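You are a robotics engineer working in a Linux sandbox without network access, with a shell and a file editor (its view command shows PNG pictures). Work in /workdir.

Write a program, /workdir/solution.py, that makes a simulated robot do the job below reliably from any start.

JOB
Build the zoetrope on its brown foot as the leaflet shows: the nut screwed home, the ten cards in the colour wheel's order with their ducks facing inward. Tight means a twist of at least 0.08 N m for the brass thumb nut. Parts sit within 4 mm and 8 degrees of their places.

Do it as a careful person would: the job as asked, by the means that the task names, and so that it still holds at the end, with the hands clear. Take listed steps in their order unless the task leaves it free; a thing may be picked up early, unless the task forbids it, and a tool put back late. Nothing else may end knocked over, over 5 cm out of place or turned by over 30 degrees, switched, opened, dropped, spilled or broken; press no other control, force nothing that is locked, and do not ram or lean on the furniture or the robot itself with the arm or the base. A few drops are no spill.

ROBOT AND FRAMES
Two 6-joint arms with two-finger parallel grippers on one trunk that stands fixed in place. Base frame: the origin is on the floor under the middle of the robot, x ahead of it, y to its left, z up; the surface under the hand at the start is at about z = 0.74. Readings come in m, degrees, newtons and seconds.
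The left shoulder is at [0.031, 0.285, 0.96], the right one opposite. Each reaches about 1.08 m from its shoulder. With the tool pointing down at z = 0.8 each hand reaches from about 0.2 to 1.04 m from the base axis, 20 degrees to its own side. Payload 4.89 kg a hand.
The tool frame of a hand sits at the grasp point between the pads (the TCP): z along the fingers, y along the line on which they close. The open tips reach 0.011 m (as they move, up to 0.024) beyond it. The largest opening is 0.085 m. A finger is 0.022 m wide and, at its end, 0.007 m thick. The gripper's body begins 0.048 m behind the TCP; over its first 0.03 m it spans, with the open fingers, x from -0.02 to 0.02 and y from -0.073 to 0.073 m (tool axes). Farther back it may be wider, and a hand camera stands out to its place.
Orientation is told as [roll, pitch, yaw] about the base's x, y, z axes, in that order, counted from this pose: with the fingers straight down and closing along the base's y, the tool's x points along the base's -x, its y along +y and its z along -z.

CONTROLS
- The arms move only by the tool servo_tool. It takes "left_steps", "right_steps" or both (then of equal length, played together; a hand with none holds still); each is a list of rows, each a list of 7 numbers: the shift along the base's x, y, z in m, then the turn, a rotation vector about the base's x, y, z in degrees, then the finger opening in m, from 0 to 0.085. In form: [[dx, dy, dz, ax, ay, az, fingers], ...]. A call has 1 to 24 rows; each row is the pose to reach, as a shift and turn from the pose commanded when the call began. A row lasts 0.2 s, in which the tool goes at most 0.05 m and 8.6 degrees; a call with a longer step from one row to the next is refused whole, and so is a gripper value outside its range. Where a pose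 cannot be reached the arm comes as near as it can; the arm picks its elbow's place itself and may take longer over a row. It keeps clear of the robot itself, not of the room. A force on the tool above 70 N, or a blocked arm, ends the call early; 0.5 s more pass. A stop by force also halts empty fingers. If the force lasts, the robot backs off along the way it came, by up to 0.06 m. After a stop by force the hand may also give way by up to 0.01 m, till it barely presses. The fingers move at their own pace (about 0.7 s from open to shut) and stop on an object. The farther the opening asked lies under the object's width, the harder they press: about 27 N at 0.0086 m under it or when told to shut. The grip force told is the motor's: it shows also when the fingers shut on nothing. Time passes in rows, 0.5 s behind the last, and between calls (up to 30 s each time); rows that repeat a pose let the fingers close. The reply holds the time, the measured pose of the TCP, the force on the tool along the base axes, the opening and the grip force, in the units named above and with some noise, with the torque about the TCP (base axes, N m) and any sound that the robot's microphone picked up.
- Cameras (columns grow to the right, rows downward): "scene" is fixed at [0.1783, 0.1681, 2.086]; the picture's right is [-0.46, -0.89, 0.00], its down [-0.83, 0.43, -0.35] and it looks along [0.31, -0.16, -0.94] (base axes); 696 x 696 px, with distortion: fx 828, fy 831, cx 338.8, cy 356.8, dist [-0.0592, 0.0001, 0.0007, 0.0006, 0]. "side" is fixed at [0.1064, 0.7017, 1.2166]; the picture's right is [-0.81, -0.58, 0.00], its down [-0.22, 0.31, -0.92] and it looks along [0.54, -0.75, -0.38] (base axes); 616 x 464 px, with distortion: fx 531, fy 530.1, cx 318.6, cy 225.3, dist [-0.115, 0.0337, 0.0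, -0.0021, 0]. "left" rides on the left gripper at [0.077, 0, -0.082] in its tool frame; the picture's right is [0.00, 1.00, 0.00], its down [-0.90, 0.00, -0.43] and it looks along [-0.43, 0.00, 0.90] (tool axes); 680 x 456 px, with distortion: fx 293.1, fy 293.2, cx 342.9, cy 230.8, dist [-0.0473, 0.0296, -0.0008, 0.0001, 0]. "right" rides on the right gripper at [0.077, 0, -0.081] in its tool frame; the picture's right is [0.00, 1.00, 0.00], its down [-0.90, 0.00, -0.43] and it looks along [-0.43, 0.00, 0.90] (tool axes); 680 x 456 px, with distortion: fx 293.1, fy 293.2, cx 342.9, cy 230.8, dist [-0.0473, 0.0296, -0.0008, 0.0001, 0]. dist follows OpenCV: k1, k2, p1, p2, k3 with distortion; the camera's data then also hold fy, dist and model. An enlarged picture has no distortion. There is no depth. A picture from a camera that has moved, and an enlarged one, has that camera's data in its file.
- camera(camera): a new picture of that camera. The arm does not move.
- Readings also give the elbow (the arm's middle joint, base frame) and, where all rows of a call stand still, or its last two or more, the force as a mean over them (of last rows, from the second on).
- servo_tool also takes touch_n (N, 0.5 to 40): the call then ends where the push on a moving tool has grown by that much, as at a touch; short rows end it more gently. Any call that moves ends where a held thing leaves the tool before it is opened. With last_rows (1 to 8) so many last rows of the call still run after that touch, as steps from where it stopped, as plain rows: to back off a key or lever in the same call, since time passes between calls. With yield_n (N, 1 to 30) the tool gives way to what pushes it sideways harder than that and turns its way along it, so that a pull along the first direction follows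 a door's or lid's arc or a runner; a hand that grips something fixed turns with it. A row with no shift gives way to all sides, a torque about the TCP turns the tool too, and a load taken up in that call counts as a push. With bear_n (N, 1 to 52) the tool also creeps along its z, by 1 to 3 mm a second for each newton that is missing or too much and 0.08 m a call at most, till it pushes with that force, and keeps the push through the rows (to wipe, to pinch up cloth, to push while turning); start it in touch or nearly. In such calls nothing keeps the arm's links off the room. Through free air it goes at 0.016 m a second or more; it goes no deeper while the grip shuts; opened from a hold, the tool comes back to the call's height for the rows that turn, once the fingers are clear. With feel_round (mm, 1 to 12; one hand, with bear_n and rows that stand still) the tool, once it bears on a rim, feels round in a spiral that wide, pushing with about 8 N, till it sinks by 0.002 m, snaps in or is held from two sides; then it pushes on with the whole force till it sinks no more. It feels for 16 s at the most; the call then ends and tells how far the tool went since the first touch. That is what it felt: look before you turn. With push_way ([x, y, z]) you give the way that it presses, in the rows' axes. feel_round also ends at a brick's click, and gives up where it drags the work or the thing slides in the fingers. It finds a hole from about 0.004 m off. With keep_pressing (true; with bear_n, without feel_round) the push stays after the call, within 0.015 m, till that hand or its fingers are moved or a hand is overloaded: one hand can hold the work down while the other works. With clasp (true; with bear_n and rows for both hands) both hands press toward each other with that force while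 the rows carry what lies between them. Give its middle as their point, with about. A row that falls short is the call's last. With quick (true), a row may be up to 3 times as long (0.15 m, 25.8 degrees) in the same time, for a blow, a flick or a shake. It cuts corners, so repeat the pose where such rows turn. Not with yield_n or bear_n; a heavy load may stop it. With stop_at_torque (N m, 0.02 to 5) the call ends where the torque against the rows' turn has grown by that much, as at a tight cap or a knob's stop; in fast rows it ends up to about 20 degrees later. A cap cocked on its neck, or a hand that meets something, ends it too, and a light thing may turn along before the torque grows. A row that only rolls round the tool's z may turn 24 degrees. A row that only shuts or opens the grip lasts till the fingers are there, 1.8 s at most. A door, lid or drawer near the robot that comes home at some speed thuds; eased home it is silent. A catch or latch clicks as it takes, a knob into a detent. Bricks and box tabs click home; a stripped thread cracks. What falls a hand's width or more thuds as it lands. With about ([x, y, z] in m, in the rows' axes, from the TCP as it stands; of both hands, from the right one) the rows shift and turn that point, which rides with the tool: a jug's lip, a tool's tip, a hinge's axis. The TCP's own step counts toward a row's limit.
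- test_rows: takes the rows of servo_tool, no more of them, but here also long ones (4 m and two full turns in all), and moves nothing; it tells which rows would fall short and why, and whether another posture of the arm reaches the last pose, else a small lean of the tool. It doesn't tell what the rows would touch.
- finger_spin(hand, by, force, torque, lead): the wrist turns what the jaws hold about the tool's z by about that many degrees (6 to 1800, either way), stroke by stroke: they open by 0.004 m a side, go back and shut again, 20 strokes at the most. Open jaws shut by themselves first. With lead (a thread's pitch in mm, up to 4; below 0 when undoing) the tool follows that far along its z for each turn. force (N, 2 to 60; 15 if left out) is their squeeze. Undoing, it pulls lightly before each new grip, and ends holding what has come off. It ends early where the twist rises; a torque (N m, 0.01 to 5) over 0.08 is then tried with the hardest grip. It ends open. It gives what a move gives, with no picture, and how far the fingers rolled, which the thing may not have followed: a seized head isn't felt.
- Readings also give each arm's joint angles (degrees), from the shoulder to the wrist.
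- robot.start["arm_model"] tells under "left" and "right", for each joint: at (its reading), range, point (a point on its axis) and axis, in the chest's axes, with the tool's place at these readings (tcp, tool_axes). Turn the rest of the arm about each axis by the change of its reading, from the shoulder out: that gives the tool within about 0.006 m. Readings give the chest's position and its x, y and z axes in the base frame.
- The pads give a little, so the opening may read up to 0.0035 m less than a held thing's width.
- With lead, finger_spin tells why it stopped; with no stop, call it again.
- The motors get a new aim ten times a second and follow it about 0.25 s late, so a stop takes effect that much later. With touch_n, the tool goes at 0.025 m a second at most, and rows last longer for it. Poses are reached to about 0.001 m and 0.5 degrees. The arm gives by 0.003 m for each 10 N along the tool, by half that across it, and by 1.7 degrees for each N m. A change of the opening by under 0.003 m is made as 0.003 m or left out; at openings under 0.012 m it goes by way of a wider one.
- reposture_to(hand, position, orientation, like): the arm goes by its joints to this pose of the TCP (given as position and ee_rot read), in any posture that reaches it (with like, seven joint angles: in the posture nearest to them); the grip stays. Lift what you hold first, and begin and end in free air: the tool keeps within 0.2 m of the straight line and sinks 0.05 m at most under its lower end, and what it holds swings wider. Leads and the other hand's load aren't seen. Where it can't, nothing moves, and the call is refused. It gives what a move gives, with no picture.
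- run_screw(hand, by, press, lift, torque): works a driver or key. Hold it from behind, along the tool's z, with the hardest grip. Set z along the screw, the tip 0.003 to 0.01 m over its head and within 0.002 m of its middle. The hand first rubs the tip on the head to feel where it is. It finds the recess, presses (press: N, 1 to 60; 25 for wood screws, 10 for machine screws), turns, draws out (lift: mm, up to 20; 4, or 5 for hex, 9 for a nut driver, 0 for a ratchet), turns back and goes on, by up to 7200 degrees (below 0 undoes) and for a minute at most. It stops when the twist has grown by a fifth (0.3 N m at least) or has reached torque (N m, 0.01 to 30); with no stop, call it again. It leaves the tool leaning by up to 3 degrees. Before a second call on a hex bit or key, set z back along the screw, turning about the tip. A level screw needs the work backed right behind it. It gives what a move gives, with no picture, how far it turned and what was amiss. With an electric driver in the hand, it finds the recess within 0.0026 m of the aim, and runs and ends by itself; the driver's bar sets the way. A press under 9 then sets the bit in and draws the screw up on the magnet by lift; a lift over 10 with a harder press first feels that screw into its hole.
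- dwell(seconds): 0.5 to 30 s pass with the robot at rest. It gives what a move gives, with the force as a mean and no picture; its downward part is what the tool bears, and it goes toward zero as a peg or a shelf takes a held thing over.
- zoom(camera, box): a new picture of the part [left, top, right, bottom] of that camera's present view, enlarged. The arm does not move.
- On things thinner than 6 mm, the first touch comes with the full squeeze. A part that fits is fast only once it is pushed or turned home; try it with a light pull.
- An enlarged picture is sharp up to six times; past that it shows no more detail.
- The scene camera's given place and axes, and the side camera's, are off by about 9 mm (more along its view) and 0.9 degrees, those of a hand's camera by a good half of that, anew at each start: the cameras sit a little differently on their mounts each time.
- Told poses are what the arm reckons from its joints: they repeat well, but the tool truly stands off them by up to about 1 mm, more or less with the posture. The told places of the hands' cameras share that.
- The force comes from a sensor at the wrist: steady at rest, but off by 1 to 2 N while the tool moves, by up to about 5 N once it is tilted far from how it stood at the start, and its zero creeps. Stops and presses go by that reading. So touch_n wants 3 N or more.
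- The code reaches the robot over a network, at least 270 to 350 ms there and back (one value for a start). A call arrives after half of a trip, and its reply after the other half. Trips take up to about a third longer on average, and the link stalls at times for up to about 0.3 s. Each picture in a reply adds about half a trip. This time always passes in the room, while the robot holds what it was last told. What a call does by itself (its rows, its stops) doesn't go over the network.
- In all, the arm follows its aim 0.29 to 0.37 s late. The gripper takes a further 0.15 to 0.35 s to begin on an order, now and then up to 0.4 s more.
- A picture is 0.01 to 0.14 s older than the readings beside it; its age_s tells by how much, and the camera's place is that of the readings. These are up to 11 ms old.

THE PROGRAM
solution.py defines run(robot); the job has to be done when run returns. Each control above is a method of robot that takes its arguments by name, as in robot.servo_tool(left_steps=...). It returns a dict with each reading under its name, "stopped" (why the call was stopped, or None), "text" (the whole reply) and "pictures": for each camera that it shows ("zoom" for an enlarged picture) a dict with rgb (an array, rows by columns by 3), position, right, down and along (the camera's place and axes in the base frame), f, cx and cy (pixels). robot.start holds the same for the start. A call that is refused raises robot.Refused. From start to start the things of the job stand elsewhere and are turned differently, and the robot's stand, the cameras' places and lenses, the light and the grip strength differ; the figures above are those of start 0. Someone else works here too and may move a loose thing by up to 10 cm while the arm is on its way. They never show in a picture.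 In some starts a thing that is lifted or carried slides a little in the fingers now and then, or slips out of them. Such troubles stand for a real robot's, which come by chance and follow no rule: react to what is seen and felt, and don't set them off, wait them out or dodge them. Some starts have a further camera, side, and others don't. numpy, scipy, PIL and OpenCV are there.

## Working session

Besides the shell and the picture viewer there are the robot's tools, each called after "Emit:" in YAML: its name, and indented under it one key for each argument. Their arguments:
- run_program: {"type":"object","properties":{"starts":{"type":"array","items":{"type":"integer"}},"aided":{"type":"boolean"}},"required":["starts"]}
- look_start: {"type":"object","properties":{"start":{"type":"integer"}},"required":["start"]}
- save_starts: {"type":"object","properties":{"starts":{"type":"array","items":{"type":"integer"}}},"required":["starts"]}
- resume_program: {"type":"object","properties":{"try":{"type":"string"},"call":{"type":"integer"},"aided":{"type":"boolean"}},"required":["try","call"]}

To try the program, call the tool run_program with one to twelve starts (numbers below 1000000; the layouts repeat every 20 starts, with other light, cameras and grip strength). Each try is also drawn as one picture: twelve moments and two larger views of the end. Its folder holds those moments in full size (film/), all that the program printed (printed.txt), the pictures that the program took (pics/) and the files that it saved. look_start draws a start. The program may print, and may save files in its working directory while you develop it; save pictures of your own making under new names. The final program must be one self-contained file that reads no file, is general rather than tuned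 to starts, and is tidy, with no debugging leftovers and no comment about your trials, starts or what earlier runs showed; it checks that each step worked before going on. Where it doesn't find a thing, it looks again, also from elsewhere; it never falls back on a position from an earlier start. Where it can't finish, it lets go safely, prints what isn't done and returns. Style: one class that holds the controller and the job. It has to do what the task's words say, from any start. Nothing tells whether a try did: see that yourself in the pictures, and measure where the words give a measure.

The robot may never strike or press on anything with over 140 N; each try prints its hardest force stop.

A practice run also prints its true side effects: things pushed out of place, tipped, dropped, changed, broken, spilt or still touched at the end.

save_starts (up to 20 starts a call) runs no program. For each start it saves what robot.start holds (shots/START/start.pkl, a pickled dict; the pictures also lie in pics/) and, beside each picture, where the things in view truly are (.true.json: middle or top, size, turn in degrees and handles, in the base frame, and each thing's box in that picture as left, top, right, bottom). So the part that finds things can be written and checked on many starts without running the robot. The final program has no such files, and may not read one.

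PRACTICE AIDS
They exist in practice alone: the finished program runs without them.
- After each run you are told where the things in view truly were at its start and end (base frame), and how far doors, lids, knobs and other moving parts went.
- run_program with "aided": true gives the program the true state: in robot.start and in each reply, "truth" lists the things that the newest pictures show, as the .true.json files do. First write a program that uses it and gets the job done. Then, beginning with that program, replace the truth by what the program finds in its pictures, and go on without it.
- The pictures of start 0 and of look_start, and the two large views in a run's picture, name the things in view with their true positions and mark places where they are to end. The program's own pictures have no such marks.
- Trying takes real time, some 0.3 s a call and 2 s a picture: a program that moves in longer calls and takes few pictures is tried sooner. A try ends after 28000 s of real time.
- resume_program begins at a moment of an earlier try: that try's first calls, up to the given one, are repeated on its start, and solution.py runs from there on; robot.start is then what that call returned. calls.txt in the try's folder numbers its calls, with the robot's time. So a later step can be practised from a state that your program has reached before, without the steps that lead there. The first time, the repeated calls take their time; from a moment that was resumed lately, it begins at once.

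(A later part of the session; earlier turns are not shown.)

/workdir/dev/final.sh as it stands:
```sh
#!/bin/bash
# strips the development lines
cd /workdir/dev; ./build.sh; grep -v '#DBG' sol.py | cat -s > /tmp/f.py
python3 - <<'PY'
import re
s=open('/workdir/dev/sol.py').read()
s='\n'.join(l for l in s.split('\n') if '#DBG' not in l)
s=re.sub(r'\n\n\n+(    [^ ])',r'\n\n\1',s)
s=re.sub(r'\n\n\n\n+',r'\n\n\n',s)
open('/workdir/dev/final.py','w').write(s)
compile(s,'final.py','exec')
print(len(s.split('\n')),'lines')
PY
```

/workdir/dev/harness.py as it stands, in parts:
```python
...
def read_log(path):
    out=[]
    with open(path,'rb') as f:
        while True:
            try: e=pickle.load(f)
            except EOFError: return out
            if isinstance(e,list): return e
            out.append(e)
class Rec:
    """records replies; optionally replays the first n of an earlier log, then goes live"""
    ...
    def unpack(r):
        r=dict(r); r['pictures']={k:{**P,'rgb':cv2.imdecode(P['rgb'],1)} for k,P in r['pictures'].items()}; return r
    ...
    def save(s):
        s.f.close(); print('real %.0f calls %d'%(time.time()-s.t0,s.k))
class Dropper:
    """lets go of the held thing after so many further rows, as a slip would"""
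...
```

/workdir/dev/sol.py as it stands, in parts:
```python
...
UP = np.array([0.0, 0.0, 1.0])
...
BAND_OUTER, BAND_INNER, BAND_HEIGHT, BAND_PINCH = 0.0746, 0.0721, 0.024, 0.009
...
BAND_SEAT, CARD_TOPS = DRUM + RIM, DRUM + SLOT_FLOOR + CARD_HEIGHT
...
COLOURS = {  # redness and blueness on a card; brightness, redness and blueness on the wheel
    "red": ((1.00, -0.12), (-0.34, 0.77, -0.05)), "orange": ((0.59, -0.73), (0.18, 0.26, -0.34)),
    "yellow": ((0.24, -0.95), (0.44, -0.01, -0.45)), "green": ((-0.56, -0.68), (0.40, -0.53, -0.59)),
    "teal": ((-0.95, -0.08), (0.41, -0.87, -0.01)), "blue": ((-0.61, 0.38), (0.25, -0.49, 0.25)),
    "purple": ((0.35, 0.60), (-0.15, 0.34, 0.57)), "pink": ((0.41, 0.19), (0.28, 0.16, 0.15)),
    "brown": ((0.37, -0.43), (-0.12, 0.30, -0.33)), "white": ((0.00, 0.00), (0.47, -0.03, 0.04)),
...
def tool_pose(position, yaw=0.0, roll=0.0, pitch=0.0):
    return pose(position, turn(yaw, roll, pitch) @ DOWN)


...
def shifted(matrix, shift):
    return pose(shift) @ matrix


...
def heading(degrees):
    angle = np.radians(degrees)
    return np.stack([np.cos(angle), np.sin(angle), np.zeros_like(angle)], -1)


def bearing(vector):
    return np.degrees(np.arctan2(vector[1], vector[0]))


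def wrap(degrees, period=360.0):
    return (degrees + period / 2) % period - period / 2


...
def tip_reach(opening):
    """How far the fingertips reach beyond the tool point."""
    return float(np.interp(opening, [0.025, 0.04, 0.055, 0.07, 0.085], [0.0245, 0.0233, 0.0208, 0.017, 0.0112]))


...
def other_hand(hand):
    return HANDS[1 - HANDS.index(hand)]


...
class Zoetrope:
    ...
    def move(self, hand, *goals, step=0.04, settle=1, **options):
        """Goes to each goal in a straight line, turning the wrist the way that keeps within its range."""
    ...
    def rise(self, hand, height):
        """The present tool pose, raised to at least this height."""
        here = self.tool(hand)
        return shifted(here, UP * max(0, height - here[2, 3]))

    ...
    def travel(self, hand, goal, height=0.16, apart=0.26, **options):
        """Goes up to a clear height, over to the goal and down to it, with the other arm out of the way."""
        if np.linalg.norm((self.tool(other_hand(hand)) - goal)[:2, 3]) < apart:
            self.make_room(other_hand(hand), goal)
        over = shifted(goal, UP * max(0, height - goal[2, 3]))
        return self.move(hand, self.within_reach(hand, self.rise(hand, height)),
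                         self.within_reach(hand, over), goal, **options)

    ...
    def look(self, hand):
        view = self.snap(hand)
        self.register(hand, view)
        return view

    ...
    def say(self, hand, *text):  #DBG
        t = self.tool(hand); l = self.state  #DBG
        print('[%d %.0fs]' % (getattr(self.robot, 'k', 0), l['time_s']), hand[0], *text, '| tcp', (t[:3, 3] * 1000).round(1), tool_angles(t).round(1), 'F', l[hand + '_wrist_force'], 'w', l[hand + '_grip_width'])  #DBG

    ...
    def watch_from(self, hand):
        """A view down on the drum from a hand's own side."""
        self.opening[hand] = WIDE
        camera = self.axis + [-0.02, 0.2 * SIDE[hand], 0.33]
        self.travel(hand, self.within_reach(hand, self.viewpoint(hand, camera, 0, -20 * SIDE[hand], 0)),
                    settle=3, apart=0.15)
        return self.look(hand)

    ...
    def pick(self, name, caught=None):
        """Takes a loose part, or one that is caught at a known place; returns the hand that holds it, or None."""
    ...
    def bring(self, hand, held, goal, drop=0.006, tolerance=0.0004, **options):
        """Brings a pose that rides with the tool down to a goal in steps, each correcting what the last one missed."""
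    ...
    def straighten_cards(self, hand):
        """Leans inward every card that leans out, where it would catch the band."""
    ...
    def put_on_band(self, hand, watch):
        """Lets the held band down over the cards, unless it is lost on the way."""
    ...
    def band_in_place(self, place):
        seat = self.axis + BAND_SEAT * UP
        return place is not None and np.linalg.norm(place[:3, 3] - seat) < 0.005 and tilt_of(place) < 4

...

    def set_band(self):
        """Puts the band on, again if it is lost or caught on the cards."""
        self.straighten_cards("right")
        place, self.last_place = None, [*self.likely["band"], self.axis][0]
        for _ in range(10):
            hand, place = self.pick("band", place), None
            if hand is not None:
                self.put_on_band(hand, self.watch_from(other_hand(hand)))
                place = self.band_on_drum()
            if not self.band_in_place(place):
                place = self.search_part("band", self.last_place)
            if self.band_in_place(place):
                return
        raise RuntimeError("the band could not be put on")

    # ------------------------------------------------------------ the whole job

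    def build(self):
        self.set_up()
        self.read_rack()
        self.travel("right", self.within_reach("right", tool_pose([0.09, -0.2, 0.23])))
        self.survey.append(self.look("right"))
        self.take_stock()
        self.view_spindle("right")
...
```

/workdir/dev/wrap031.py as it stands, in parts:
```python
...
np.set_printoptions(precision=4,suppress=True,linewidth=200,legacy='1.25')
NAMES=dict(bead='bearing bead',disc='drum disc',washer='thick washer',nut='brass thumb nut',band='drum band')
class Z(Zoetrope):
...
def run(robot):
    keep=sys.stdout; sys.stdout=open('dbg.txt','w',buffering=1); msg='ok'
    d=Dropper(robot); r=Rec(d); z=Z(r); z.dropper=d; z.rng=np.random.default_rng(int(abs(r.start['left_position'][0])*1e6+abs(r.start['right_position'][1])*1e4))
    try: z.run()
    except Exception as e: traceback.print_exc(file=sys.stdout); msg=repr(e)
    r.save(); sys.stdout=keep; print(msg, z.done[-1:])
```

View /workdir/dev/m.jpg

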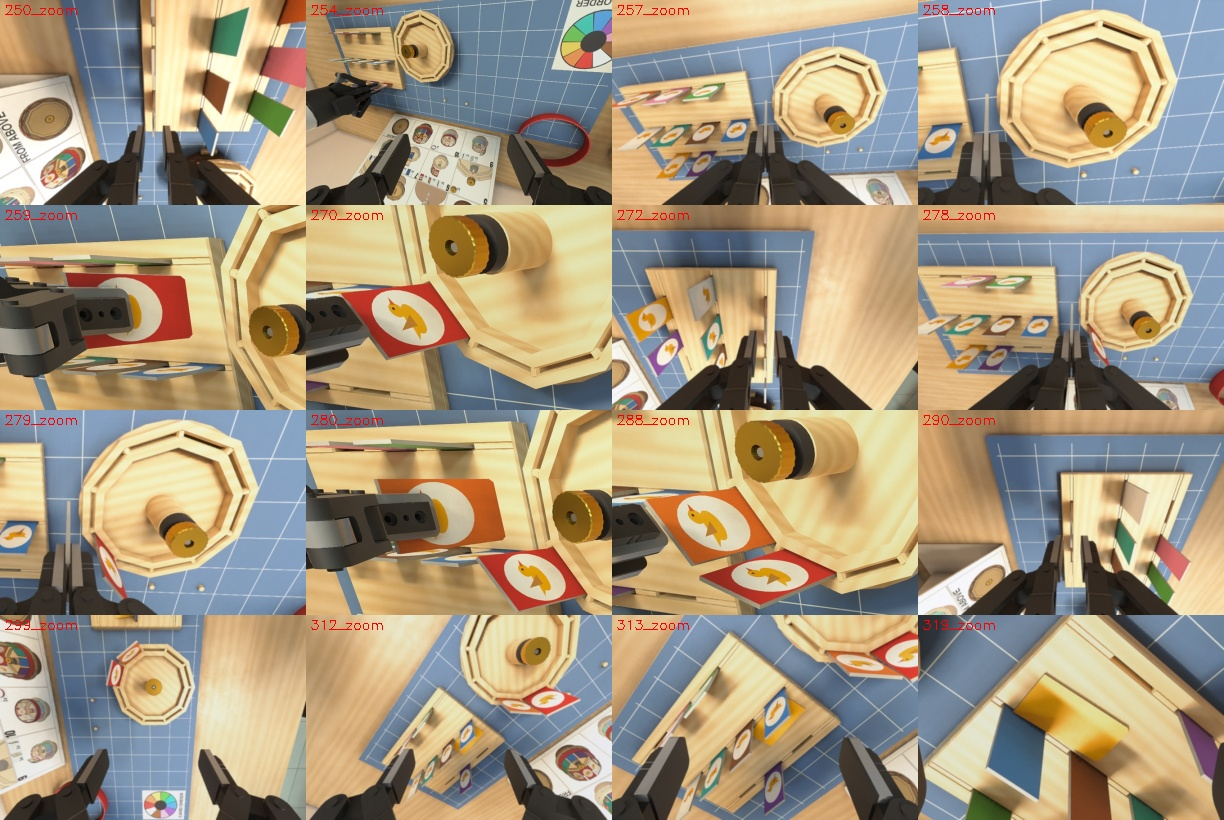

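```bash
cd /workdir/dev; cat > /tmp/b.py <<'EOF'
import glob,sys,numpy as np
sys.path.insert(0,'/workdir/dev')
from harness import read_log
for f in sorted(glob.glob('/workdir/runs/0[23]*/log.pkl')):
    try: L=read_log(f)
    except Exception as e: continue
    T={}; first={}
    for e in L:
        for t in e[2].get('truth') or []: T[t['name']]=t; first.setdefault(t['name'],t)
    b=T.get('drum band'); d=T.get('drum disc'); ft=T.get('zoetrope foot')
    if b and d and abs(b['centre'][2]-.823)<.003:
        c=lambda t:np.array(t['centre'][:2])*1e3
        print(f.split('/')[-2],'band-disc',(c(b)-c(d)).round(1),'%.1f'%np.linalg.norm(c(b)-c(d)),'band-foot %.1f'%np.linalg.norm(c(b)-c(ft)),'foot moved %.1f'%np.linalg.norm(c(ft)-c(first['zoetrope foot'])),'band-foot0 %.1f'%np.linalg.norm(c(b)-c(first['zoetrope foot'])), b['centre'])
EOF
timeout 550 python3 /tmp/b.py; df -h /workdir | tail -1
```

```text
030_start2028 band-disc [1. 2.] 2.2 band-foot 3.2 foot moved 0.0 band-foot0 3.2 [0.621, 0.038, 0.823]
030_start2041 band-disc [-2. -2.] 2.8 band-foot 2.8 foot moved 1.4 band-foot0 1.4 [0.619, 0.034, 0.823]
030_start2052 band-disc [0. 1.] 1.0 band-foot 1.0 foot moved 1.0 band-foot0 0.0 [0.62, 0.035, 0.823]
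030_start2077 band-disc [ 0. -2.] 2.0 band-foot 2.2 foot moved 0.0 band-foot0 2.2 [0.671, -0.017, 0.823]
/dev/vda        252G   16G   66G  20% /
```

```bash
cd /workdir/dev && grep -h "band on drum" /workdir/runs/030*/dbg.txt | cut -c1-90; grep -h " spindle \[" /workdir/runs/030_start2028/dbg.txt | tail -1 | cut -c1-80; cat > /tmp/e.py <<'EOF'
import os; os.chdir('/workdir/dev')
P,S,R,J=['src/%s.py'%n for n in ('a_parts','a_search','b_robot','c_job')]
def rep(f,a,b):
    s=open(f).read(); assert s.count(a)==1,(f,a,s.count(a)); open(f,'w').write(s.replace(a,b))
s=open(J).read()
i=s.index("    def set_band(self):"); j=s.index("    # ------------------------------------------------------------ the whole job")
s=s[:i]+'''    def centre_band(self, hand, way):
        """Pushes the band in where it stands out, with one finger; the other finger is then inside the cards."""
        opening = self.opening[hand] = 0.03
        height = BAND_SEAT + BAND_HEIGHT - 0.007 + tip_reach(opening)
        tool = tool_pose(self.axis + (BAND_OUTER - opening / 2) * heading(way) + height * UP, wrap(way + 90, 180))
        outside = shifted(tool, 0.007 * heading(way))
        self.travel(hand, shifted(outside, 0.06 * UP), 0.17, settle=2)
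        self.look(hand)
        if self.bring(hand, np.eye(4), outside, 0.012, 0.0006, touch_n=4):
            self.move(hand, tool, step=0.001, settle=2, touch_n=3)
            self.say(hand, 'pushed', round(way), ((self.tool(hand) - tool)[:3, 3] * 1000).round(1))  #DBG
            self.move(hand, outside, step=0.004)
        self.move(hand, self.rise(hand, 0.17), step=0.015)

    def set_band(self):
        """Puts the band on, again if it is lost or caught on the cards, and centres it."""
        self.straighten_cards("right")
        place, pushes, self.last_place = None, 0, [*self.likely["band"], self.axis][0]
        for _ in range(12):
            if self.band_in_place(place):
                self.centre_band("right", bearing(place[:3, 3] - self.axis))
                place, pushes = self.band_on_drum(), pushes + 1
            else:
                hand, place = self.pick("band", place), None
                if hand is not None:
                    self.put_on_band(hand, self.watch_from(other_hand(hand)))
                    place = self.band_on_drum()
            if not self.band_in_place(place):
                place = self.search_part("band", self.last_place)
            if self.band_in_place(place) and (pushes > 1 or np.linalg.norm((place[:3, 3] - self.axis)[:2]) < 0.0015):
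                return
        raise RuntimeError("the band could not be put on")

'''+s[j:]
open(J,'w').write(s)
EOF
python3 /tmp/e.py && ./final.sh && cp sol.py sol033.py && cat > wrap033.py <<'EOF'
import sys, traceback, pickle, copy
sys.path.insert(0,'/workdir/dev')
from sol033 import *
from harness import Rec, Dropper
np.set_printoptions(precision=4,suppress=True,linewidth=200,legacy='1.25')
NAMES=dict(bead='bearing bead',disc='drum disc',washer='thick washer',nut='brass thumb nut',band='drum band')
class Z(Zoetrope):
    drops=dict(band=1)
    def C(self):
        C=np.array(self.robot.truth['zoetrope foot']['centre'])-self.axis; C[2]=.756; return C
    def true(self,name):
        t=self.robot.truth.get(NAMES[name]); return t and ((np.array(t['centre'])-self.C())*1000).round().tolist()+[t['tilt']]
    def take(self,hand,name,*a):
        self.arm=name; return super().take(hand,name,*a)
    def take_card(self,colour):
        ok=super().take_card(colour)
        if ok and colour in self.cards: self.cards.remove(colour); self.dropper.hand='right'; self.dropper.left=int(self.rng.integers(8,26)); print('ARM',colour,self.dropper.left)
        return ok
    def grip(self,hand,name,*a):
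        ok=super().grip(hand,name,*a); arm,self.arm=getattr(self,'arm',None),None
        if ok and arm and self.drops.get(name):
            self.drops={**self.drops,name:self.drops[name]-1}; self.dropper.hand=hand; self.dropper.left=int(self.rng.integers(5,19)); print('ARM',name,self.dropper.left)
        return ok
    def set_fingers(self,hand,opening):
        self.dropper.left=None; super().set_fingers(hand,opening)
    def measure(self,hand,name,near):
        p=super().measure(hand,name,near); print('   TRUE',name,self.true(name)); return p
    def search_part(self,name,*a):
        p=super().search_part(name,*a); print('   TRUE',name,self.true(name)); return p
    def band_on_drum(self):
        p=super().band_on_drum(); print('   TRUE band',self.true('band'),'axis',(self.axis*1e3).round(1)); return p
    def mount_part(self,name):
        h=super().mount_part(name); print('MOUNTED',name,self.true(name)); return h
def run(robot):
    keep=sys.stdout; sys.stdout=open('dbg.txt','w',buffering=1); msg='ok'
    d=Dropper(robot); r=Rec(d); z=Z(r); z.dropper=d; z.rng=np.random.default_rng(int(abs(r.start['left_position'][0])*1e6+abs(r.start['right_position'][1])*1e4))
    z.cards=[str(c) for c in z.rng.permutation(list(COLOURS))[:2]]
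    try: z.run()
    except Exception as e: traceback.print_exc(file=sys.stdout); msg=repr(e)
    r.save(); sys.stdout=keep; print(msg, z.done[-1:])
EOF
cp wrap033.py /workdir/solution.py
```

```text
[420 864s] r band on drum [-57.9   7.4  50.9] tilt 2.6 share 0.08 | tcp [  -4.2 -174.3  25
[468 959s] r band on drum [-58.    7.6  51.6] tilt 2.4 share 0.08 | tcp [  -4.4 -174.9  25
[516 1055s] r band on drum [-55.6  -3.3  88.1] tilt 22.0 share 0.08 | tcp [  -4.4 -174.5  
[987 1907s] r band on drum [-58.8   3.3  56.1] tilt 0.2 share 0.29 | tcp [  -4.  -174.9  2
[601 1186s] r band on drum [-61.   -6.1 118. ] tilt 2.2 share 0.07 | tcp [  -1.  -180.4  2
[647 1272s] r band on drum [-56.7   7.4  51.9] tilt 1.7 share 0.08 | tcp [  -2.  -180.1  2
[696 1364s] r band on drum [-55.9   1.1  84.5] tilt 25.0 share 0.09 | tcp [  -1.7 -179.5  
[848 1635s] r band on drum [-61.2  -1.2  56.4] tilt 0.7 share 0.31 | tcp [  -2.  -179.7  2
[766 1490s] r band on drum [-62.    3.1  82. ] tilt 20.6 share 0.07 | tcp [  -7.1 -174.9  
[812 1574s] r band on drum [-61.3   5.7  54.5] tilt 4.1 share 0.07 | tcp [  -7.1 -174.3  2
[858 1660s] r band on drum [-60.2   0.2  56.2] tilt 0.2 share 0.30 | tcp [  -7.  -174.5  2
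[524 1091s] r band on drum [-56.4  11.   95.1] tilt 32.8 share 0.44 | tcp [  -2.2 -171.5  
[572 1186s] r band on drum [-57.4  -0.3  86.8] tilt 24.1 share 0.40 | tcp [  -2.4 -171.2  
[619 1276s] r band on drum [-55.8   0.4  88. ] tilt 26.3 share 0.42 | tcp [  -2.  -170.5  
[679 1382s] r band on drum [-58.4  -2.2  56.4] tilt 0.5 share 0.31 | tcp [  -2.7 -170.7  2
[209 458s] l spindle [-59.65   0.27 101.  ] share 0.94 | tcp [-79.   83.6 148.4]
2023 lines
```

Emit:
run_program:
  starts: [2063,2082,2092,2058,2048,2018]
  aided: true

```text
start 2063: the program ran to its end; ended at 1164 s after 578 calls; force stops 0; side effects: none; picture: runs/033_start2063/film.png
truly, at the start (base frame, m): bearing bead middle [0.911, 0.109, 0.763], turned -45.0 degrees; drum disc middle [0.71, 0.18, 0.776], turned -90.0 degrees; picture card middle [0.83, -0.19, 0.796], turned -90.0 degrees; picture card middle [0.68, -0.31, 0.796], turned -90.0 degrees; picture card middle [0.83, -0.31, 0.796], turned -90.0 degrees; picture card middle [0.68, -0.19, 0.796], turned -90.0 degrees; picture card middle [0.755, -0.28, 0.796], turned -90.0 degrees; picture card middle [0.755, -0.16, 0.796], turned -90.0 degrees; picture card middle [0.83, -0.25, 0.796], turned -90.0 degrees; picture card middle [0.68, -0.25, 0.796], turned -90.0 degrees; picture card middle [0.755, -0.22, 0.796], turned -90.0 degrees; picture card middle [0.755, -0.34, 0.796], turned -90.0 degrees; drum band middle [0.958, 0.313, 0.766], turned -32.0 degrees; thick washer middle [0.881, -0.217, 0.76], turned 27.0 degrees; brass thumb nut middle [0.841, 0.06, 0.763], turned 72.0 degrees; zoetrope foot middle [0.72, -0.015, 0.807], turned -90.0 degrees
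truly, at the end (base frame, m): bearing bead middle [0.721, -0.016, 0.789], turned 2.0 degrees; drum disc middle [0.721, -0.015, 0.816], turned -144.0 degrees; picture card middle [0.682, -0.069, 0.836], turned 144.0 degrees; picture card middle [0.658, -0.036, 0.836], turned 108.0 degrees; picture card middle [0.658, 0.005, 0.836], turned 72.0 degrees; picture card middle [0.682, 0.038, 0.836], turned 36.0 degrees; picture card middle [0.721, 0.051, 0.836], turned 0.0 degrees; picture card middle [0.76, 0.038, 0.836], turned -36.0 degrees; picture card middle [0.784, 0.005, 0.836], turned -72.0 degrees; picture card middle [0.782, -0.035, 0.836], turned -108.0 degrees; picture card middle [0.758, -0.067, 0.836], turned -144.0 degrees; picture card middle [0.721, -0.08, 0.836], turned -180.0 degrees; drum band middle [0.72, -0.016, 0.823], turned -103.0 degrees; thick washer middle [0.721, -0.015, 0.84], turned -9.0 degrees; brass thumb nut middle [0.721, -0.016, 0.852], turned -4.0 degrees; orange t-shirt middle [0.794, 0.557, 0.778], its own corners (two of the hem, then the upper outer ends) [[0.75, 0.572, 0.745], [0.805, 0.575, 0.745], [0.893, 0.576, 0.745], [0.749, 0.505, 0.745]], the middle of its top edge [0.824, 0.555, 0.801], 19% lying open
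ok ['white']

start 2082: the program ran to its end; ended at 1408 s after 672 calls; force stops 0; side effects: none; picture: runs/033_start2082/film.png
truly, at the start (base frame, m): bearing bead middle [0.659, 0.122, 0.763], turned 154.0 degrees; drum disc middle [0.61, 0.23, 0.776], turned -90.0 degrees; picture card middle [0.73, -0.14, 0.796], turned -90.0 degrees; picture card middle [0.58, -0.26, 0.796], turned -90.0 degrees; picture card middle [0.73, -0.26, 0.796], turned -90.0 degrees; picture card middle [0.58, -0.14, 0.796], turned -90.0 degrees; picture card middle [0.655, -0.23, 0.796], turned -90.0 degrees; picture card middle [0.655, -0.11, 0.796], turned -90.0 degrees; picture card middle [0.73, -0.2, 0.796], turned -90.0 degrees; picture card middle [0.58, -0.2, 0.796], turned -90.0 degrees; picture card middle [0.655, -0.17, 0.796], turned -90.0 degrees; picture card middle [0.655, -0.29, 0.796], turned -90.0 degrees; drum band middle [0.83, 0.372, 0.766], turned -90.0 degrees; thick washer middle [0.821, 0.045, 0.76], turned -31.0 degrees; brass thumb nut middle [0.824, -0.095, 0.763], turned 81.0 degrees; zoetrope foot middle [0.62, 0.035, 0.807], turned -90.0 degrees
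truly, at the end (base frame, m): bearing bead middle [0.621, 0.034, 0.789], turned 52.0 degrees; drum disc middle [0.621, 0.035, 0.816], turned -144.0 degrees; picture card middle [0.582, -0.019, 0.836], turned 144.0 degrees; picture card middle [0.558, 0.014, 0.836], turned 108.0 degrees; picture card middle [0.558, 0.055, 0.836], turned 72.0 degrees; picture card middle [0.582, 0.088, 0.836], turned 36.0 degrees; picture card middle [0.621, 0.101, 0.836], turned 0.0 degrees; picture card middle [0.66, 0.088, 0.836], turned -36.0 degrees; picture card middle [0.684, 0.055, 0.836], turned -72.0 degrees; picture card middle [0.684, 0.015, 0.836], turned -108.0 degrees; picture card middle [0.66, -0.019, 0.836], turned -144.0 degrees; picture card middle [0.621, -0.033, 0.836], turned -180.0 degrees; drum band middle [0.621, 0.035, 0.823], turned -135.0 degrees; thick washer middle [0.621, 0.034, 0.84], turned -73.0 degrees; brass thumb nut middle [0.621, 0.034, 0.852], turned 101.0 degrees; orange t-shirt middle [0.694, 0.607, 0.778], its own corners (two of the hem, then the upper outer ends) [[0.65, 0.622, 0.745], [0.705, 0.625, 0.745], [0.793, 0.626, 0.745], [0.649, 0.556, 0.745]], the middle of its top edge [0.723, 0.605, 0.801], 19% lying open
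ok ['white']

start 2092: the program ran to its end; ended at 1317 s after 621 calls; force stops 0; side effects: none; picture: runs/033_start2092/film.png
truly, at the start (base frame, m): bearing bead middle [0.842, -0.056, 0.763], turned 94.0 degrees; drum disc middle [0.556, 0.232, 0.776], turned 73.0 degrees; picture card middle [0.73, -0.14, 0.796], turned -90.0 degrees; picture card middle [0.58, -0.26, 0.796], turned -90.0 degrees; picture card middle [0.73, -0.26, 0.796], turned -90.0 degrees; picture card middle [0.58, -0.14, 0.796], turned -90.0 degrees; picture card middle [0.655, -0.23, 0.796], turned -90.0 degrees; picture card middle [0.655, -0.11, 0.796], turned -90.0 degrees; picture card middle [0.73, -0.2, 0.796], turned -90.0 degrees; picture card middle [0.58, -0.2, 0.796], turned -90.0 degrees; picture card middle [0.655, -0.17, 0.796], turned -90.0 degrees; picture card middle [0.655, -0.29, 0.796], turned -90.0 degrees; drum band middle [0.76, 0.335, 0.768], turned -90.0 degrees; thick washer middle [0.731, -0.035, 0.76], turned 173.0 degrees; brass thumb nut middle [0.721, 0.164, 0.763], turned 37.0 degrees; zoetrope foot middle [0.62, 0.035, 0.807], turned -90.0 degrees
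truly, at the end (base frame, m): bearing bead middle [0.62, 0.035, 0.789], turned -155.0 degrees; drum disc middle [0.62, 0.036, 0.816], turned 1.0 degrees; picture card middle [0.582, -0.018, 0.836], turned 145.0 degrees; picture card middle [0.557, 0.015, 0.836], turned 109.0 degrees; picture card middle [0.557, 0.055, 0.836], turned 72.0 degrees; picture card middle [0.58, 0.089, 0.836], turned 36.0 degrees; picture card middle [0.619, 0.102, 0.836], turned 1.0 degrees; picture card middle [0.658, 0.089, 0.836], turned -35.0 degrees; picture card middle [0.682, 0.057, 0.836], turned -71.0 degrees; picture card middle [0.683, 0.016, 0.836], turned -107.0 degrees; picture card middle [0.659, -0.017, 0.836], turned -144.0 degrees; picture card middle [0.62, -0.031, 0.836], turned -179.0 degrees; drum band middle [0.62, 0.036, 0.823], turned -119.0 degrees; thick washer middle [0.62, 0.035, 0.84], turned 159.0 degrees; brass thumb nut middle [0.62, 0.035, 0.852], turned 34.0 degrees; orange t-shirt middle [0.694, 0.607, 0.778], its own corners (two of the hem, then the upper outer ends) [[0.65, 0.622, 0.745], [0.705, 0.625, 0.745], [0.793, 0.626, 0.745], [0.649, 0.555, 0.745]], the middle of its top edge [0.724, 0.605, 0.801], 19% lying open
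ok ['white']

start 2058: the program ran to its end; ended at 1867 s after 892 calls; force stops 0; side effects: none; picture: runs/033_start2058/film.png
truly, at the start (base frame, m): bearing bead middle [0.951, 0.074, 0.763], turned -139.0 degrees; drum disc middle [0.657, 0.133, 0.775], turned -98.0 degrees; picture card middle [0.88, -0.24, 0.796], turned -90.0 degrees; picture card middle [0.73, -0.36, 0.796], turned -90.0 degrees; picture card middle [0.88, -0.36, 0.796], turned -90.0 degrees; picture card middle [0.73, -0.24, 0.796], turned -90.0 degrees; picture card middle [0.805, -0.33, 0.796], turned -90.0 degrees; picture card middle [0.805, -0.21, 0.796], turned -90.0 degrees; picture card middle [0.88, -0.3, 0.796], turned -90.0 degrees; picture card middle [0.73, -0.3, 0.796], turned -90.0 degrees; picture card middle [0.805, -0.27, 0.796], turned -90.0 degrees; picture card middle [0.805, -0.39, 0.796], turned -90.0 degrees; drum band middle [0.98, 0.261, 0.768], turned 65.0 degrees; thick washer middle [0.9, 0.081, 0.76], turned 89.0 degrees; brass thumb nut middle [0.915, -0.14, 0.763], turned 139.0 degrees; zoetrope foot middle [0.77, -0.065, 0.807], turned -90.0 degrees
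truly, at the end (base frame, m): bearing bead middle [0.771, -0.065, 0.789], turned -1.0 degrees; drum disc middle [0.77, -0.065, 0.816], turned -144.0 degrees; picture card middle [0.731, -0.118, 0.836], turned 144.0 degrees; picture card middle [0.707, -0.085, 0.836], turned 108.0 degrees; picture card middle [0.707, -0.044, 0.836], turned 72.0 degrees; picture card middle [0.732, -0.011, 0.836], turned 35.0 degrees; picture card middle [0.771, 0.002, 0.836], turned -1.0 degrees; picture card middle [0.809, -0.011, 0.836], turned -36.0 degrees; picture card middle [0.831, -0.045, 0.836], turned -72.0 degrees; picture card middle [0.833, -0.085, 0.836], turned -108.0 degrees; picture card middle [0.809, -0.118, 0.836], turned -144.0 degrees; picture card middle [0.77, -0.131, 0.836], turned 180.0 degrees; drum band middle [0.77, -0.065, 0.823], turned -5.0 degrees; thick washer middle [0.77, -0.065, 0.84], turned 58.0 degrees; brass thumb nut middle [0.77, -0.065, 0.852], turned 148.0 degrees; orange t-shirt middle [0.844, 0.507, 0.778], its own corners (two of the hem, then the upper outer ends) [[0.8, 0.522, 0.745], [0.855, 0.525, 0.745], [0.943, 0.526, 0.745], [0.799, 0.456, 0.745]], the middle of its top edge [0.873, 0.505, 0.801], 19% lying open
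ok ['white']

start 2048: the program ran to its end; ended at 800 s after 384 calls; force stops 0; side effects: none; picture: runs/033_start2048/film.png
truly, at the start (base frame, m): bearing bead middle [0.698, 0.154, 0.763], turned -46.0 degrees; drum disc middle [0.504, 0.213, 0.774], turned 117.0 degrees; picture card middle [0.73, -0.14, 0.796], turned -90.0 degrees; picture card middle [0.58, -0.26, 0.796], turned -90.0 degrees; picture card middle [0.73, -0.26, 0.796], turned -90.0 degrees; picture card middle [0.58, -0.14, 0.796], turned -90.0 degrees; picture card middle [0.655, -0.23, 0.796], turned -90.0 degrees; picture card middle [0.655, -0.11, 0.796], turned -90.0 degrees; picture card middle [0.73, -0.2, 0.796], turned -90.0 degrees; picture card middle [0.58, -0.2, 0.796], turned -90.0 degrees; picture card middle [0.655, -0.17, 0.796], turned -90.0 degrees; picture card middle [0.655, -0.29, 0.796], turned -90.0 degrees; drum band middle [0.76, 0.335, 0.768], turned -90.0 degrees; thick washer middle [0.817, -0.033, 0.76], turned 36.0 degrees; brass thumb nut middle [0.71, 0.226, 0.763], turned 162.0 degrees; zoetrope foot middle [0.62, 0.035, 0.807], turned -90.0 degrees
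truly, at the end (base frame, m): bearing bead middle [0.62, 0.034, 0.789], turned -10.0 degrees; drum disc middle [0.619, 0.035, 0.816], turned 144.0 degrees; picture card middle [0.657, -0.017, 0.836], turned -144.0 degrees; picture card middle [0.562, 0.214, 0.757], turned 136.0 degrees; picture card middle [0.73, -0.26, 0.796], turned -90.0 degrees; picture card middle [0.58, -0.14, 0.796], turned -90.0 degrees; picture card middle [0.655, -0.23, 0.796], turned -90.0 degrees; picture card middle [0.655, -0.11, 0.796], turned -90.0 degrees; picture card middle [0.73, -0.2, 0.796], turned -90.0 degrees; picture card middle [0.58, -0.2, 0.796], turned -90.0 degrees; picture card middle [0.655, -0.17, 0.796], turned -90.0 degrees; picture card middle [0.655, -0.29, 0.796], turned -90.0 degrees; drum band middle [0.76, 0.335, 0.768], turned -90.0 degrees; thick washer middle [0.62, 0.035, 0.84], turned 95.0 degrees; brass thumb nut middle [0.62, 0.034, 0.852], turned 100.0 degrees; orange t-shirt middle [0.694, 0.607, 0.778], its own corners (two of the hem, then the upper outer ends) [[0.65, 0.622, 0.745], [0.705, 0.625, 0.745], [0.793, 0.626, 0.745], [0.649, 0.555, 0.745]], the middle of its top edge [0.724, 0.605, 0.801], 19% lying open
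ok ['red']

start 2018: the program ran to its end; ended at 1392 s after 676 calls; force stops 0; side effects: none; picture: runs/033_start2018/film.png
truly, at the start (base frame, m): bearing bead middle [0.951, 0.074, 0.763], turned -139.0 degrees; drum disc middle [0.657, 0.133, 0.775], turned -98.0 degrees; picture card middle [0.88, -0.24, 0.796], turned -90.0 degrees; picture card middle [0.73, -0.36, 0.796], turned -90.0 degrees; picture card middle [0.88, -0.36, 0.796], turned -90.0 degrees; picture card middle [0.73, -0.24, 0.796], turned -90.0 degrees; picture card middle [0.805, -0.33, 0.796], turned -90.0 degrees; picture card middle [0.805, -0.21, 0.796], turned -90.0 degrees; picture card middle [0.88, -0.3, 0.796], turned -90.0 degrees; picture card middle [0.73, -0.3, 0.796], turned -90.0 degrees; picture card middle [0.805, -0.27, 0.796], turned -90.0 degrees; picture card middle [0.805, -0.39, 0.796], turned -90.0 degrees; drum band middle [0.98, 0.261, 0.768], turned 65.0 degrees; thick washer middle [0.9, 0.081, 0.76], turned 89.0 degrees; brass thumb nut middle [0.915, -0.14, 0.763], turned 139.0 degrees; zoetrope foot middle [0.77, -0.065, 0.807], turned -90.0 degrees
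truly, at the end (base frame, m): bearing bead middle [0.771, -0.065, 0.789], turned 6.0 degrees; drum disc middle [0.771, -0.065, 0.816], turned -144.0 degrees; picture card middle [0.733, -0.117, 0.836], turned 144.0 degrees; picture card middle [0.708, -0.085, 0.836], turned 109.0 degrees; picture card middle [0.708, -0.044, 0.836], turned 72.0 degrees; picture card middle [0.734, -0.011, 0.837], turned 36.0 degrees; picture card middle [0.774, 0.001, 0.837], turned 0.0 degrees; picture card middle [0.81, -0.012, 0.836], turned -36.0 degrees; picture card middle [0.833, -0.045, 0.836], turned -73.0 degrees; picture card middle [0.833, -0.086, 0.836], turned -108.0 degrees; picture card middle [0.808, -0.117, 0.836], turned -144.0 degrees; picture card middle [0.77, -0.129, 0.836], turned 180.0 degrees; drum band middle [0.771, -0.065, 0.823], turned -121.0 degrees; thick washer middle [0.771, -0.065, 0.84], turned 58.0 degrees; brass thumb nut middle [0.771, -0.065, 0.852], turned 145.0 degrees; orange t-shirt middle [0.844, 0.507, 0.778], its own corners (two of the hem, then the upper outer ends) [[0.8, 0.522, 0.745], [0.855, 0.525, 0.745], [0.943, 0.526, 0.745], [0.799, 0.456, 0.745]], the middle of its top edge [0.873, 0.505, 0.801], 19% lying open
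ok ['white']
```

```bash
cd /workdir/dev; cp final.py /workdir/solution.py; tail -40 /workdir/runs/033_start2048/dbg.txt | cut -c1-190; for s in 2063 2082 2092 2058 2018; do echo == $s; grep -e "band on drum" -e "pushed" -e "TRUE band" -e "plan band" -e "search band" /workdir/runs/033_start$s/dbg.txt | sed 's/ | tcp.*//' | cut -c1-110 | tail -7; done
```

```text
[195 426s] l brought [-0.11  0.35  0.03] | tcp [-60.5  -0.1 121.5] [115.   -0.    0.1] F [-0.7, 0.6, 0.0] w 0.0359
[197 430s] l STOP stopped in row 7 (left hand): the torque grew by the amount asked; the commanded pose is now the measured one | tcp [-59.7  -0.5 121.1] [56.8 -0.2 -0.1] F [0.1, 0.4, 0.3] w
[200 435s] l brought [ 0.69 -0.04 -0.47] | tcp [-59.7  -0.5 121. ] [115.2  -0.3   0.2] F [-0.4, 0.5, 0.0] w 0.0363
[204 441s] l tight [0.12 0.12 0.14] | tcp [-60.   -0.8 121.1] [110.   -0.3   0.2] F [-1.4, 1.5, 8.6] w 0.0255
[209 447s] l spindle [-60.12  -0.63 101.  ] share 0.94 | tcp [-77.8  76.6 162.2] [105.1   0.   -0.4] F [-0.6, 0.2, -0.4] w 0.0851
[209 447s] l on spindle nut [-60.1  -0.6  90.3] tilt 0.0 share 0.89 | tcp [-77.8  76.6 162.2] [105.1   0.   -0.4] F [-0.6, 0.2, -0.4] w 0.0851
wheel ['red', 'orange', 'yellow', 'green', 'teal', 'blue', 'purple', 'pink', 'brown', 'white'] 0.14
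   drum scores [0.34 0.39 0.36 0.39 0.32 0.34 0.32 0.48 0.45 0.39]
[214 456s] r standing {} | tcp [ -1.7   1.8 217.4] [-0.  -0.  11.9] F [-0.2, 0.6, 0.0] w 0.0851
[218 468s] r gripped card | tcp [  50.  -174.6   74.5] [90.2 -0.1 -0. ] F [0.6, 0.4, 0.4] w 0.0022
[224 478s] r drum [-60.2  -0.5  39.9] yaw -0.0 tilt 0.1 | tcp [-71.4 -83.7 143.6] [-7.8 -2.3  0.3] F [-0.2, 0.7, 0.3] w 0.0022
[225 478s] r card [-0.2 -1.1 -1.7  0.1  0.   0. ] share 0.70 | tcp [-71.4 -83.7 143.6] [-7.8 -2.3  0.3] F [-0.2, 0.7, 0.3] w 0.0022
[230 489s] r brought [0.48 0.78 0.18] | tcp [-67.5 -61.  129.1] [-7.7 -2.3  0.3] F [0.0, 0.5, -0.2] w 0.0022
[231 492s] r in slot [ 0.   0.2 -0.7] | tcp [-68.1 -61.8 116.2] [-7.7 -2.4  0.2] F [-0.6, 0.0, 2.9] w 0.0022
   seen red [ 1.1    -0.2382] 0.11
[239 508s] r gripped card | tcp [-100.1 -294.7   74.7] [89.7 -0.3  0. ] F [-0.1, 0.5, 0.2] w 0.0022
ARM orange 21
[241 518s] r STOP INJECTED drop | tcp [-60.  -83.5 143.7] [ 0.  -2.1  0.2] F [-0.1, 0.9, 0.2] w 0.0
[242 520s] r ANOMALY orange | tcp [-60.  -83.5 143.7] [ 0.  -2.1  0.2] F [-0.2, 0.7, 0.3] w 0.0181
   drum scores [0.33 0.36 0.34 0.39 0.37 0.35 0.34 0.32 1.38 0.45]
[246 524s] r standing {306: -4.5} | tcp [ -1.1   2.3 216.5] [ 0.3 -0.2 11.8] F [0.1, 0.6, 0.2] w 0.0847
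   card search orange [-59.4 -67.8  -5.1] share 0.27
   card search orange [ -60.  -115.6   16.3] share 0.56
   way round: front 7.80 up 15.78
plan width 10 ('left', array([-91.,  -0., -22.]), 'cost 10.53 clear 0.0 spare 247')
plan width 820 ('right', array([ 89.,   0., -13.]), 'cost 7.80 clear 1.5 spare 289')
[282 601s] r gripped width | tcp [-59.1 -93.1  25.5] [ 89.3   0.  -12.5] F [-0.4, -3.0, 6.5] w 0.0359
[282 601s] r lift [-14.  -5.  22.] | tcp [-59.1 -93.1  25.5] [ 89.3   0.  -12.5] F [-0.4, -3.0, 6.5] w 0.0359
plan width 792 ('right', array([ 45.,  -0., -38.]), 'cost 1.19 clear 16.5 spare 231')
[286 614s] r STOP stopped in row 8 (right hand): the force on the tool changed by as much as was asked; the commanded pose now l | tcp [-108.   191.1   25.9] [ 45.   -0.1 -38. ] F [0.3, -2.0
[286 614s] r laid down [-120.  180.    0.] | tcp [-108.   191.1   25.9] [ 45.   -0.1 -38. ] F [0.3, -2.0, -0.3] w 0.0359
   card search orange [-62.7 297.8 -14.3] share 0.24
   card search orange [-89.7 384.   -0.3] share 0.41
   card search orange [-39.   46.4  28.8] share 0.29
   card search orange [-36.3  58.2  47. ] share 0.23
   card search orange [-33.9 334.3   9. ] share 0.32
   card search orange [-89.8 383.9   0.8] share 0.33
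Stopped: the orange card fell and was not found
Not done: orange card, yellow card, green card, teal card, blue card, purple card, pink card, brown card, white card, band
real 962 calls 383
== 2063
   TRUE band [178.0, 329.0, 10.0, 11]
plan band 432 ('left', array([51., -2.,  6.]), 'cost -0.35 clear 11.8 spare 66')
   TRUE band [178.0, 329.0, 10.0, 11]
[569 1151s] r band on drum [-59.8  -1.1  56.2] tilt 0.7 share 0.35
   TRUE band [-60.0, -0.0, 67.0, 0] axis [-59.4  -0.4   0. ]
== 2082
   TRUE band [69.0, 202.0, 12.0, 0]
plan band 432 ('left', array([1., 0., 0.]), 'cost -0.82 clear 47.5 spare 227')
[647 1360s] r band on drum [-58.4   1.5  56.1] tilt 0.3 share 0.31
   TRUE band [-58.0, 1.0, 67.0, 0] axis [-59.3  -0.7   0. ]
[654 1380s] r pushed 68 [-0.2  0.8 -0.1]
[663 1394s] r band on drum [-58.7   0.   56.2] tilt 0.6 share 0.32
   TRUE band [-59.0, 0.0, 67.0, 0] axis [-59.3  -0.7   0. ]
== 2092
   TRUE band [2.0, 144.0, 12.0, 0]
plan band 432 ('left', array([0., 0., 0.]), 'cost -0.64 clear 47.5 spare 280')
[595 1268s] r band on drum [-60.2   3.8  55.9] tilt 0.4 share 0.32
   TRUE band [-60.0, 4.0, 67.0, 0] axis [-60.1   0.3   0. ]
[603 1289s] r pushed 92 [0.5 0.6 0.4]
[612 1304s] r band on drum [-59.9   0.6  56. ] tilt 0.2 share 0.31
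   TRUE band [-60.0, 1.0, 67.0, 0] axis [-60.1   0.3   0. ]
== 2058
   TRUE band [140.0, 323.0, 12.0, 0]
plan band 432 ('left', array([50.,  0., -0.]), 'cost -0.96 clear 23.5 spare 62')
[867 1821s] r band on drum [-58.8   2.4  56.3] tilt 0.5 share 0.31
   TRUE band [-59.0, 3.0, 67.0, 0] axis [-59.7   0.3   0. ]
[874 1840s] r pushed 66 [0.7 0.1 0.6]
[883 1854s] r band on drum [-59.7   0.1  56. ] tilt 0.2 share 0.32
   TRUE band [-60.0, 0.0, 67.0, 0] axis [-59.7   0.3   0. ]
== 2018
   TRUE band [62.0, 145.0, 12.0, 180]
plan band 432 ('left', array([10.,  0.,  0.]), 'cost -0.59 clear 47.5 spare 61')
[651 1345s] r band on drum [-58.9   3.3  56.4] tilt 0.7 share 0.30
   TRUE band [-59.0, 3.0, 67.0, 180] axis [-59.4  -0.    0. ]
[658 1363s] r pushed 82 [0.4 0.4 0.3]
[667 1379s] r band on drum [-59.1   0.3  56.4] tilt 0.5 share 0.30
   TRUE band [-59.0, -0.0, 67.0, 180] axis [-59.4  -0.    0. ]
```

```bash
cd /workdir/dev; cat t52.py; cat > t62.py <<'EOF'
import sys,pickle,copy
sys.path.insert(0,'/workdir/dev')
import sol033 as S
from sol033 import *
from harness import *
L=read_log('/workdir/runs/033_start2048/log.pkl')
ims=[]
for k,e in enumerate(L):
    if k>286 and e[0]=='zoom' and len(ims)<20 and e[1]['box']!=[0,0,680,456]:
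        im=Rec.unpack(e[2])['pictures']['zoom']['rgb'][...,::-1].copy(); cv2.putText(im,str(k)+e[1]['camera'],(5,30),0,1,(0,0,255),2); ims.append(cv2.resize(im,(272,182),interpolation=cv2.INTER_AREA))
cv2.imwrite('m.jpg',np.vstack([np.hstack(ims[i:i+5]) for i in range(0,20,5)]))
EOF
python3 t62.py
```

```text
import sys,io,contextlib,types,importlib
sys.path.insert(0,'/workdir/dev')
import numpy as np
from harness import Rec
def replay(wrap,run,hook=None,quiet=True):
    G={}; exec(open(f'/workdir/dev/{wrap}.py').read(),G)
    r=Rec(None,f'/workdir/runs/{run}/log.pkl'); z=G['Z'](r); z.dropper=types.SimpleNamespace(); z.f=open('/dev/null','wb')
    z.rng=np.random.default_rng(int(abs(r.start['left_position'][0])*1e6+abs(r.start['right_position'][1])*1e4))
    if hook: hook(z,G)
    with contextlib.redirect_stdout(io.StringIO() if quiet else sys.stdout):
        try: z.run()
        except EOFError as e: print(e,file=sys.stderr)
    return z,G
if __name__=='__main__':
    K=[]
    def hook(z,G):
        old=z.plan_grip
        def f(name,options,*a): K.append((name,options)); return old(name,options,*a)
        z.plan_grip=f
    z,G=replay('wrap028','028_start2063',hook); globals().update({k:v for k,v in G.items() if not k.startswith('__')})
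    name,options=K[-1]
    R=sorted([(z.spare_reach('left',t),z.spare_reach('left',t@pose([0,0,-.06])),z.spare_reach('left',shifted(t,.06*UP)),z.twist('left',t),*tool_angles(t),*t[:3,3]*1000) for t,c in options],reverse=True)
    print(np.array(R[:8]).round(3)); print(z.board['left'].round(3)); print(z.robot.start['chest position'] if 'chest position' in z.robot.start else [k for k in z.robot.start])
```

View /workdir/dev/m.jpg

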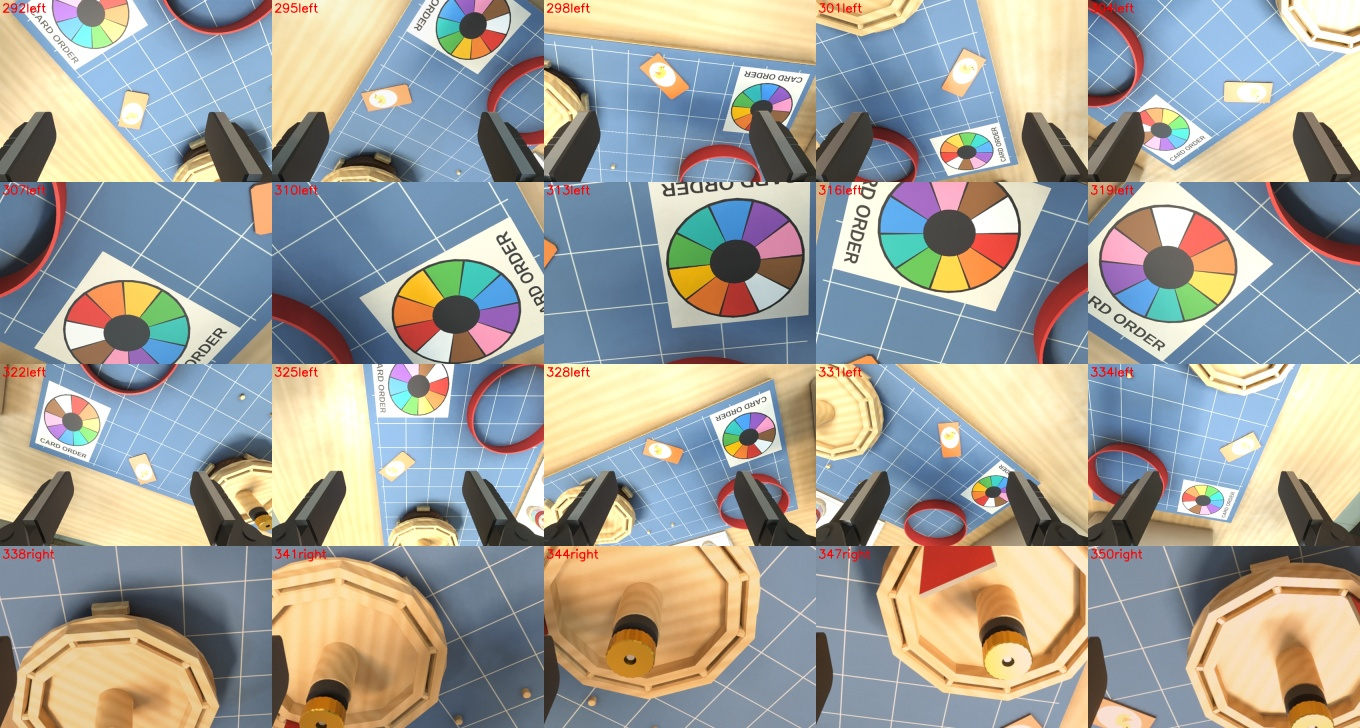

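```bash
cd /workdir/dev; grep -l "found.pkl" t*.py *.py | sort -u | tr '\n' ' '; ls /workdir/runs/*/found.pkl | wc -l; cat fal.py | head -30; ls -t $(grep -l "found.pkl\|search_card" t*.py) | head -3; cat $(ls -t $(grep -l "search_card" t*.py) | head -1); nproc
```

```text
t43.py wrap016.py wrap018.py wrap021.py 17
from data import *
import copy
def up(v):
    v=copy.copy(v); v.rgb=cv2.imdecode(v.rgb,1).astype(np.float32)/.7; v.hidden=cv2.imdecode(v.hidden,0).astype(np.float32); return v
def cases(pat='029_*'):
    for d in sorted(glob.glob('/workdir/runs/'+pat+'/fallen.pkl')):
        D=pickle.load(open(d,'rb')); s=d.split('start')[1].split('/')[0]
        for name,(t,p,wide,q,near) in D['parts'].items():
            yield SimpleNamespace(s=s,name=name,t=t,p=p,q=q,wide=lambda w=wide:[up(v) for v in w],near=lambda w=near:[up(v) for v in w],sweep=lambda w=D['sweep']:[up(v) for v in w],D=D)
def crop(v,p,half,size=150,im=None):
    u=project(v,p); r=half*v.f/((p-v.pose[:3,3])@v.pose[:3,2]); k=size/2/r
    return cv2.warpAffine(v.rgb if im is None else im,np.array([[k,0,size/2-k*u[0]],[0,k,size/2-k*u[1]]]),(size,size))
if __name__=='__main__':
    ims=[]
    for c in cases():
        if c.name in('disc','band') or (c.t['tilt']<5 and c.t['p'][2]<.01) or c.name!='nut' and c.t['tilt']>175 and c.t['p'][2]<.01: continue
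        V=c.near(); ims+=[crop(v,c.t['p'],.024,130) for v in V]; print(c.s,c.name,c.t['tilt'],end='; ')
    tile(ims,10)
t45.py
t44.py
t43.py
from t43 import *
import time,io,contextlib
from multiprocessing import Pool
def one(i):
    e=F[i]; z=A(e); V=un(e); t=time.time()
    slots = [pose([x, y, RACK_FLOOR], turn(90)) @ CARD_MIDDLE for x, ys in RACK_ROWS.items() for y in ys]
    with contextlib.redirect_stdout(io.StringIO()):
        P,share=search_card(V,e[0],e[3]['p'],slots,z.other_cards()); P,sure=right_way_round(V,e[0],P)
    return P,share,sure
if __name__=='__main__':
    with Pool(6) as p: R=p.map(one,range(len(F)))
    pickle.dump(R,open('RF.pkl','wb'))
2
```

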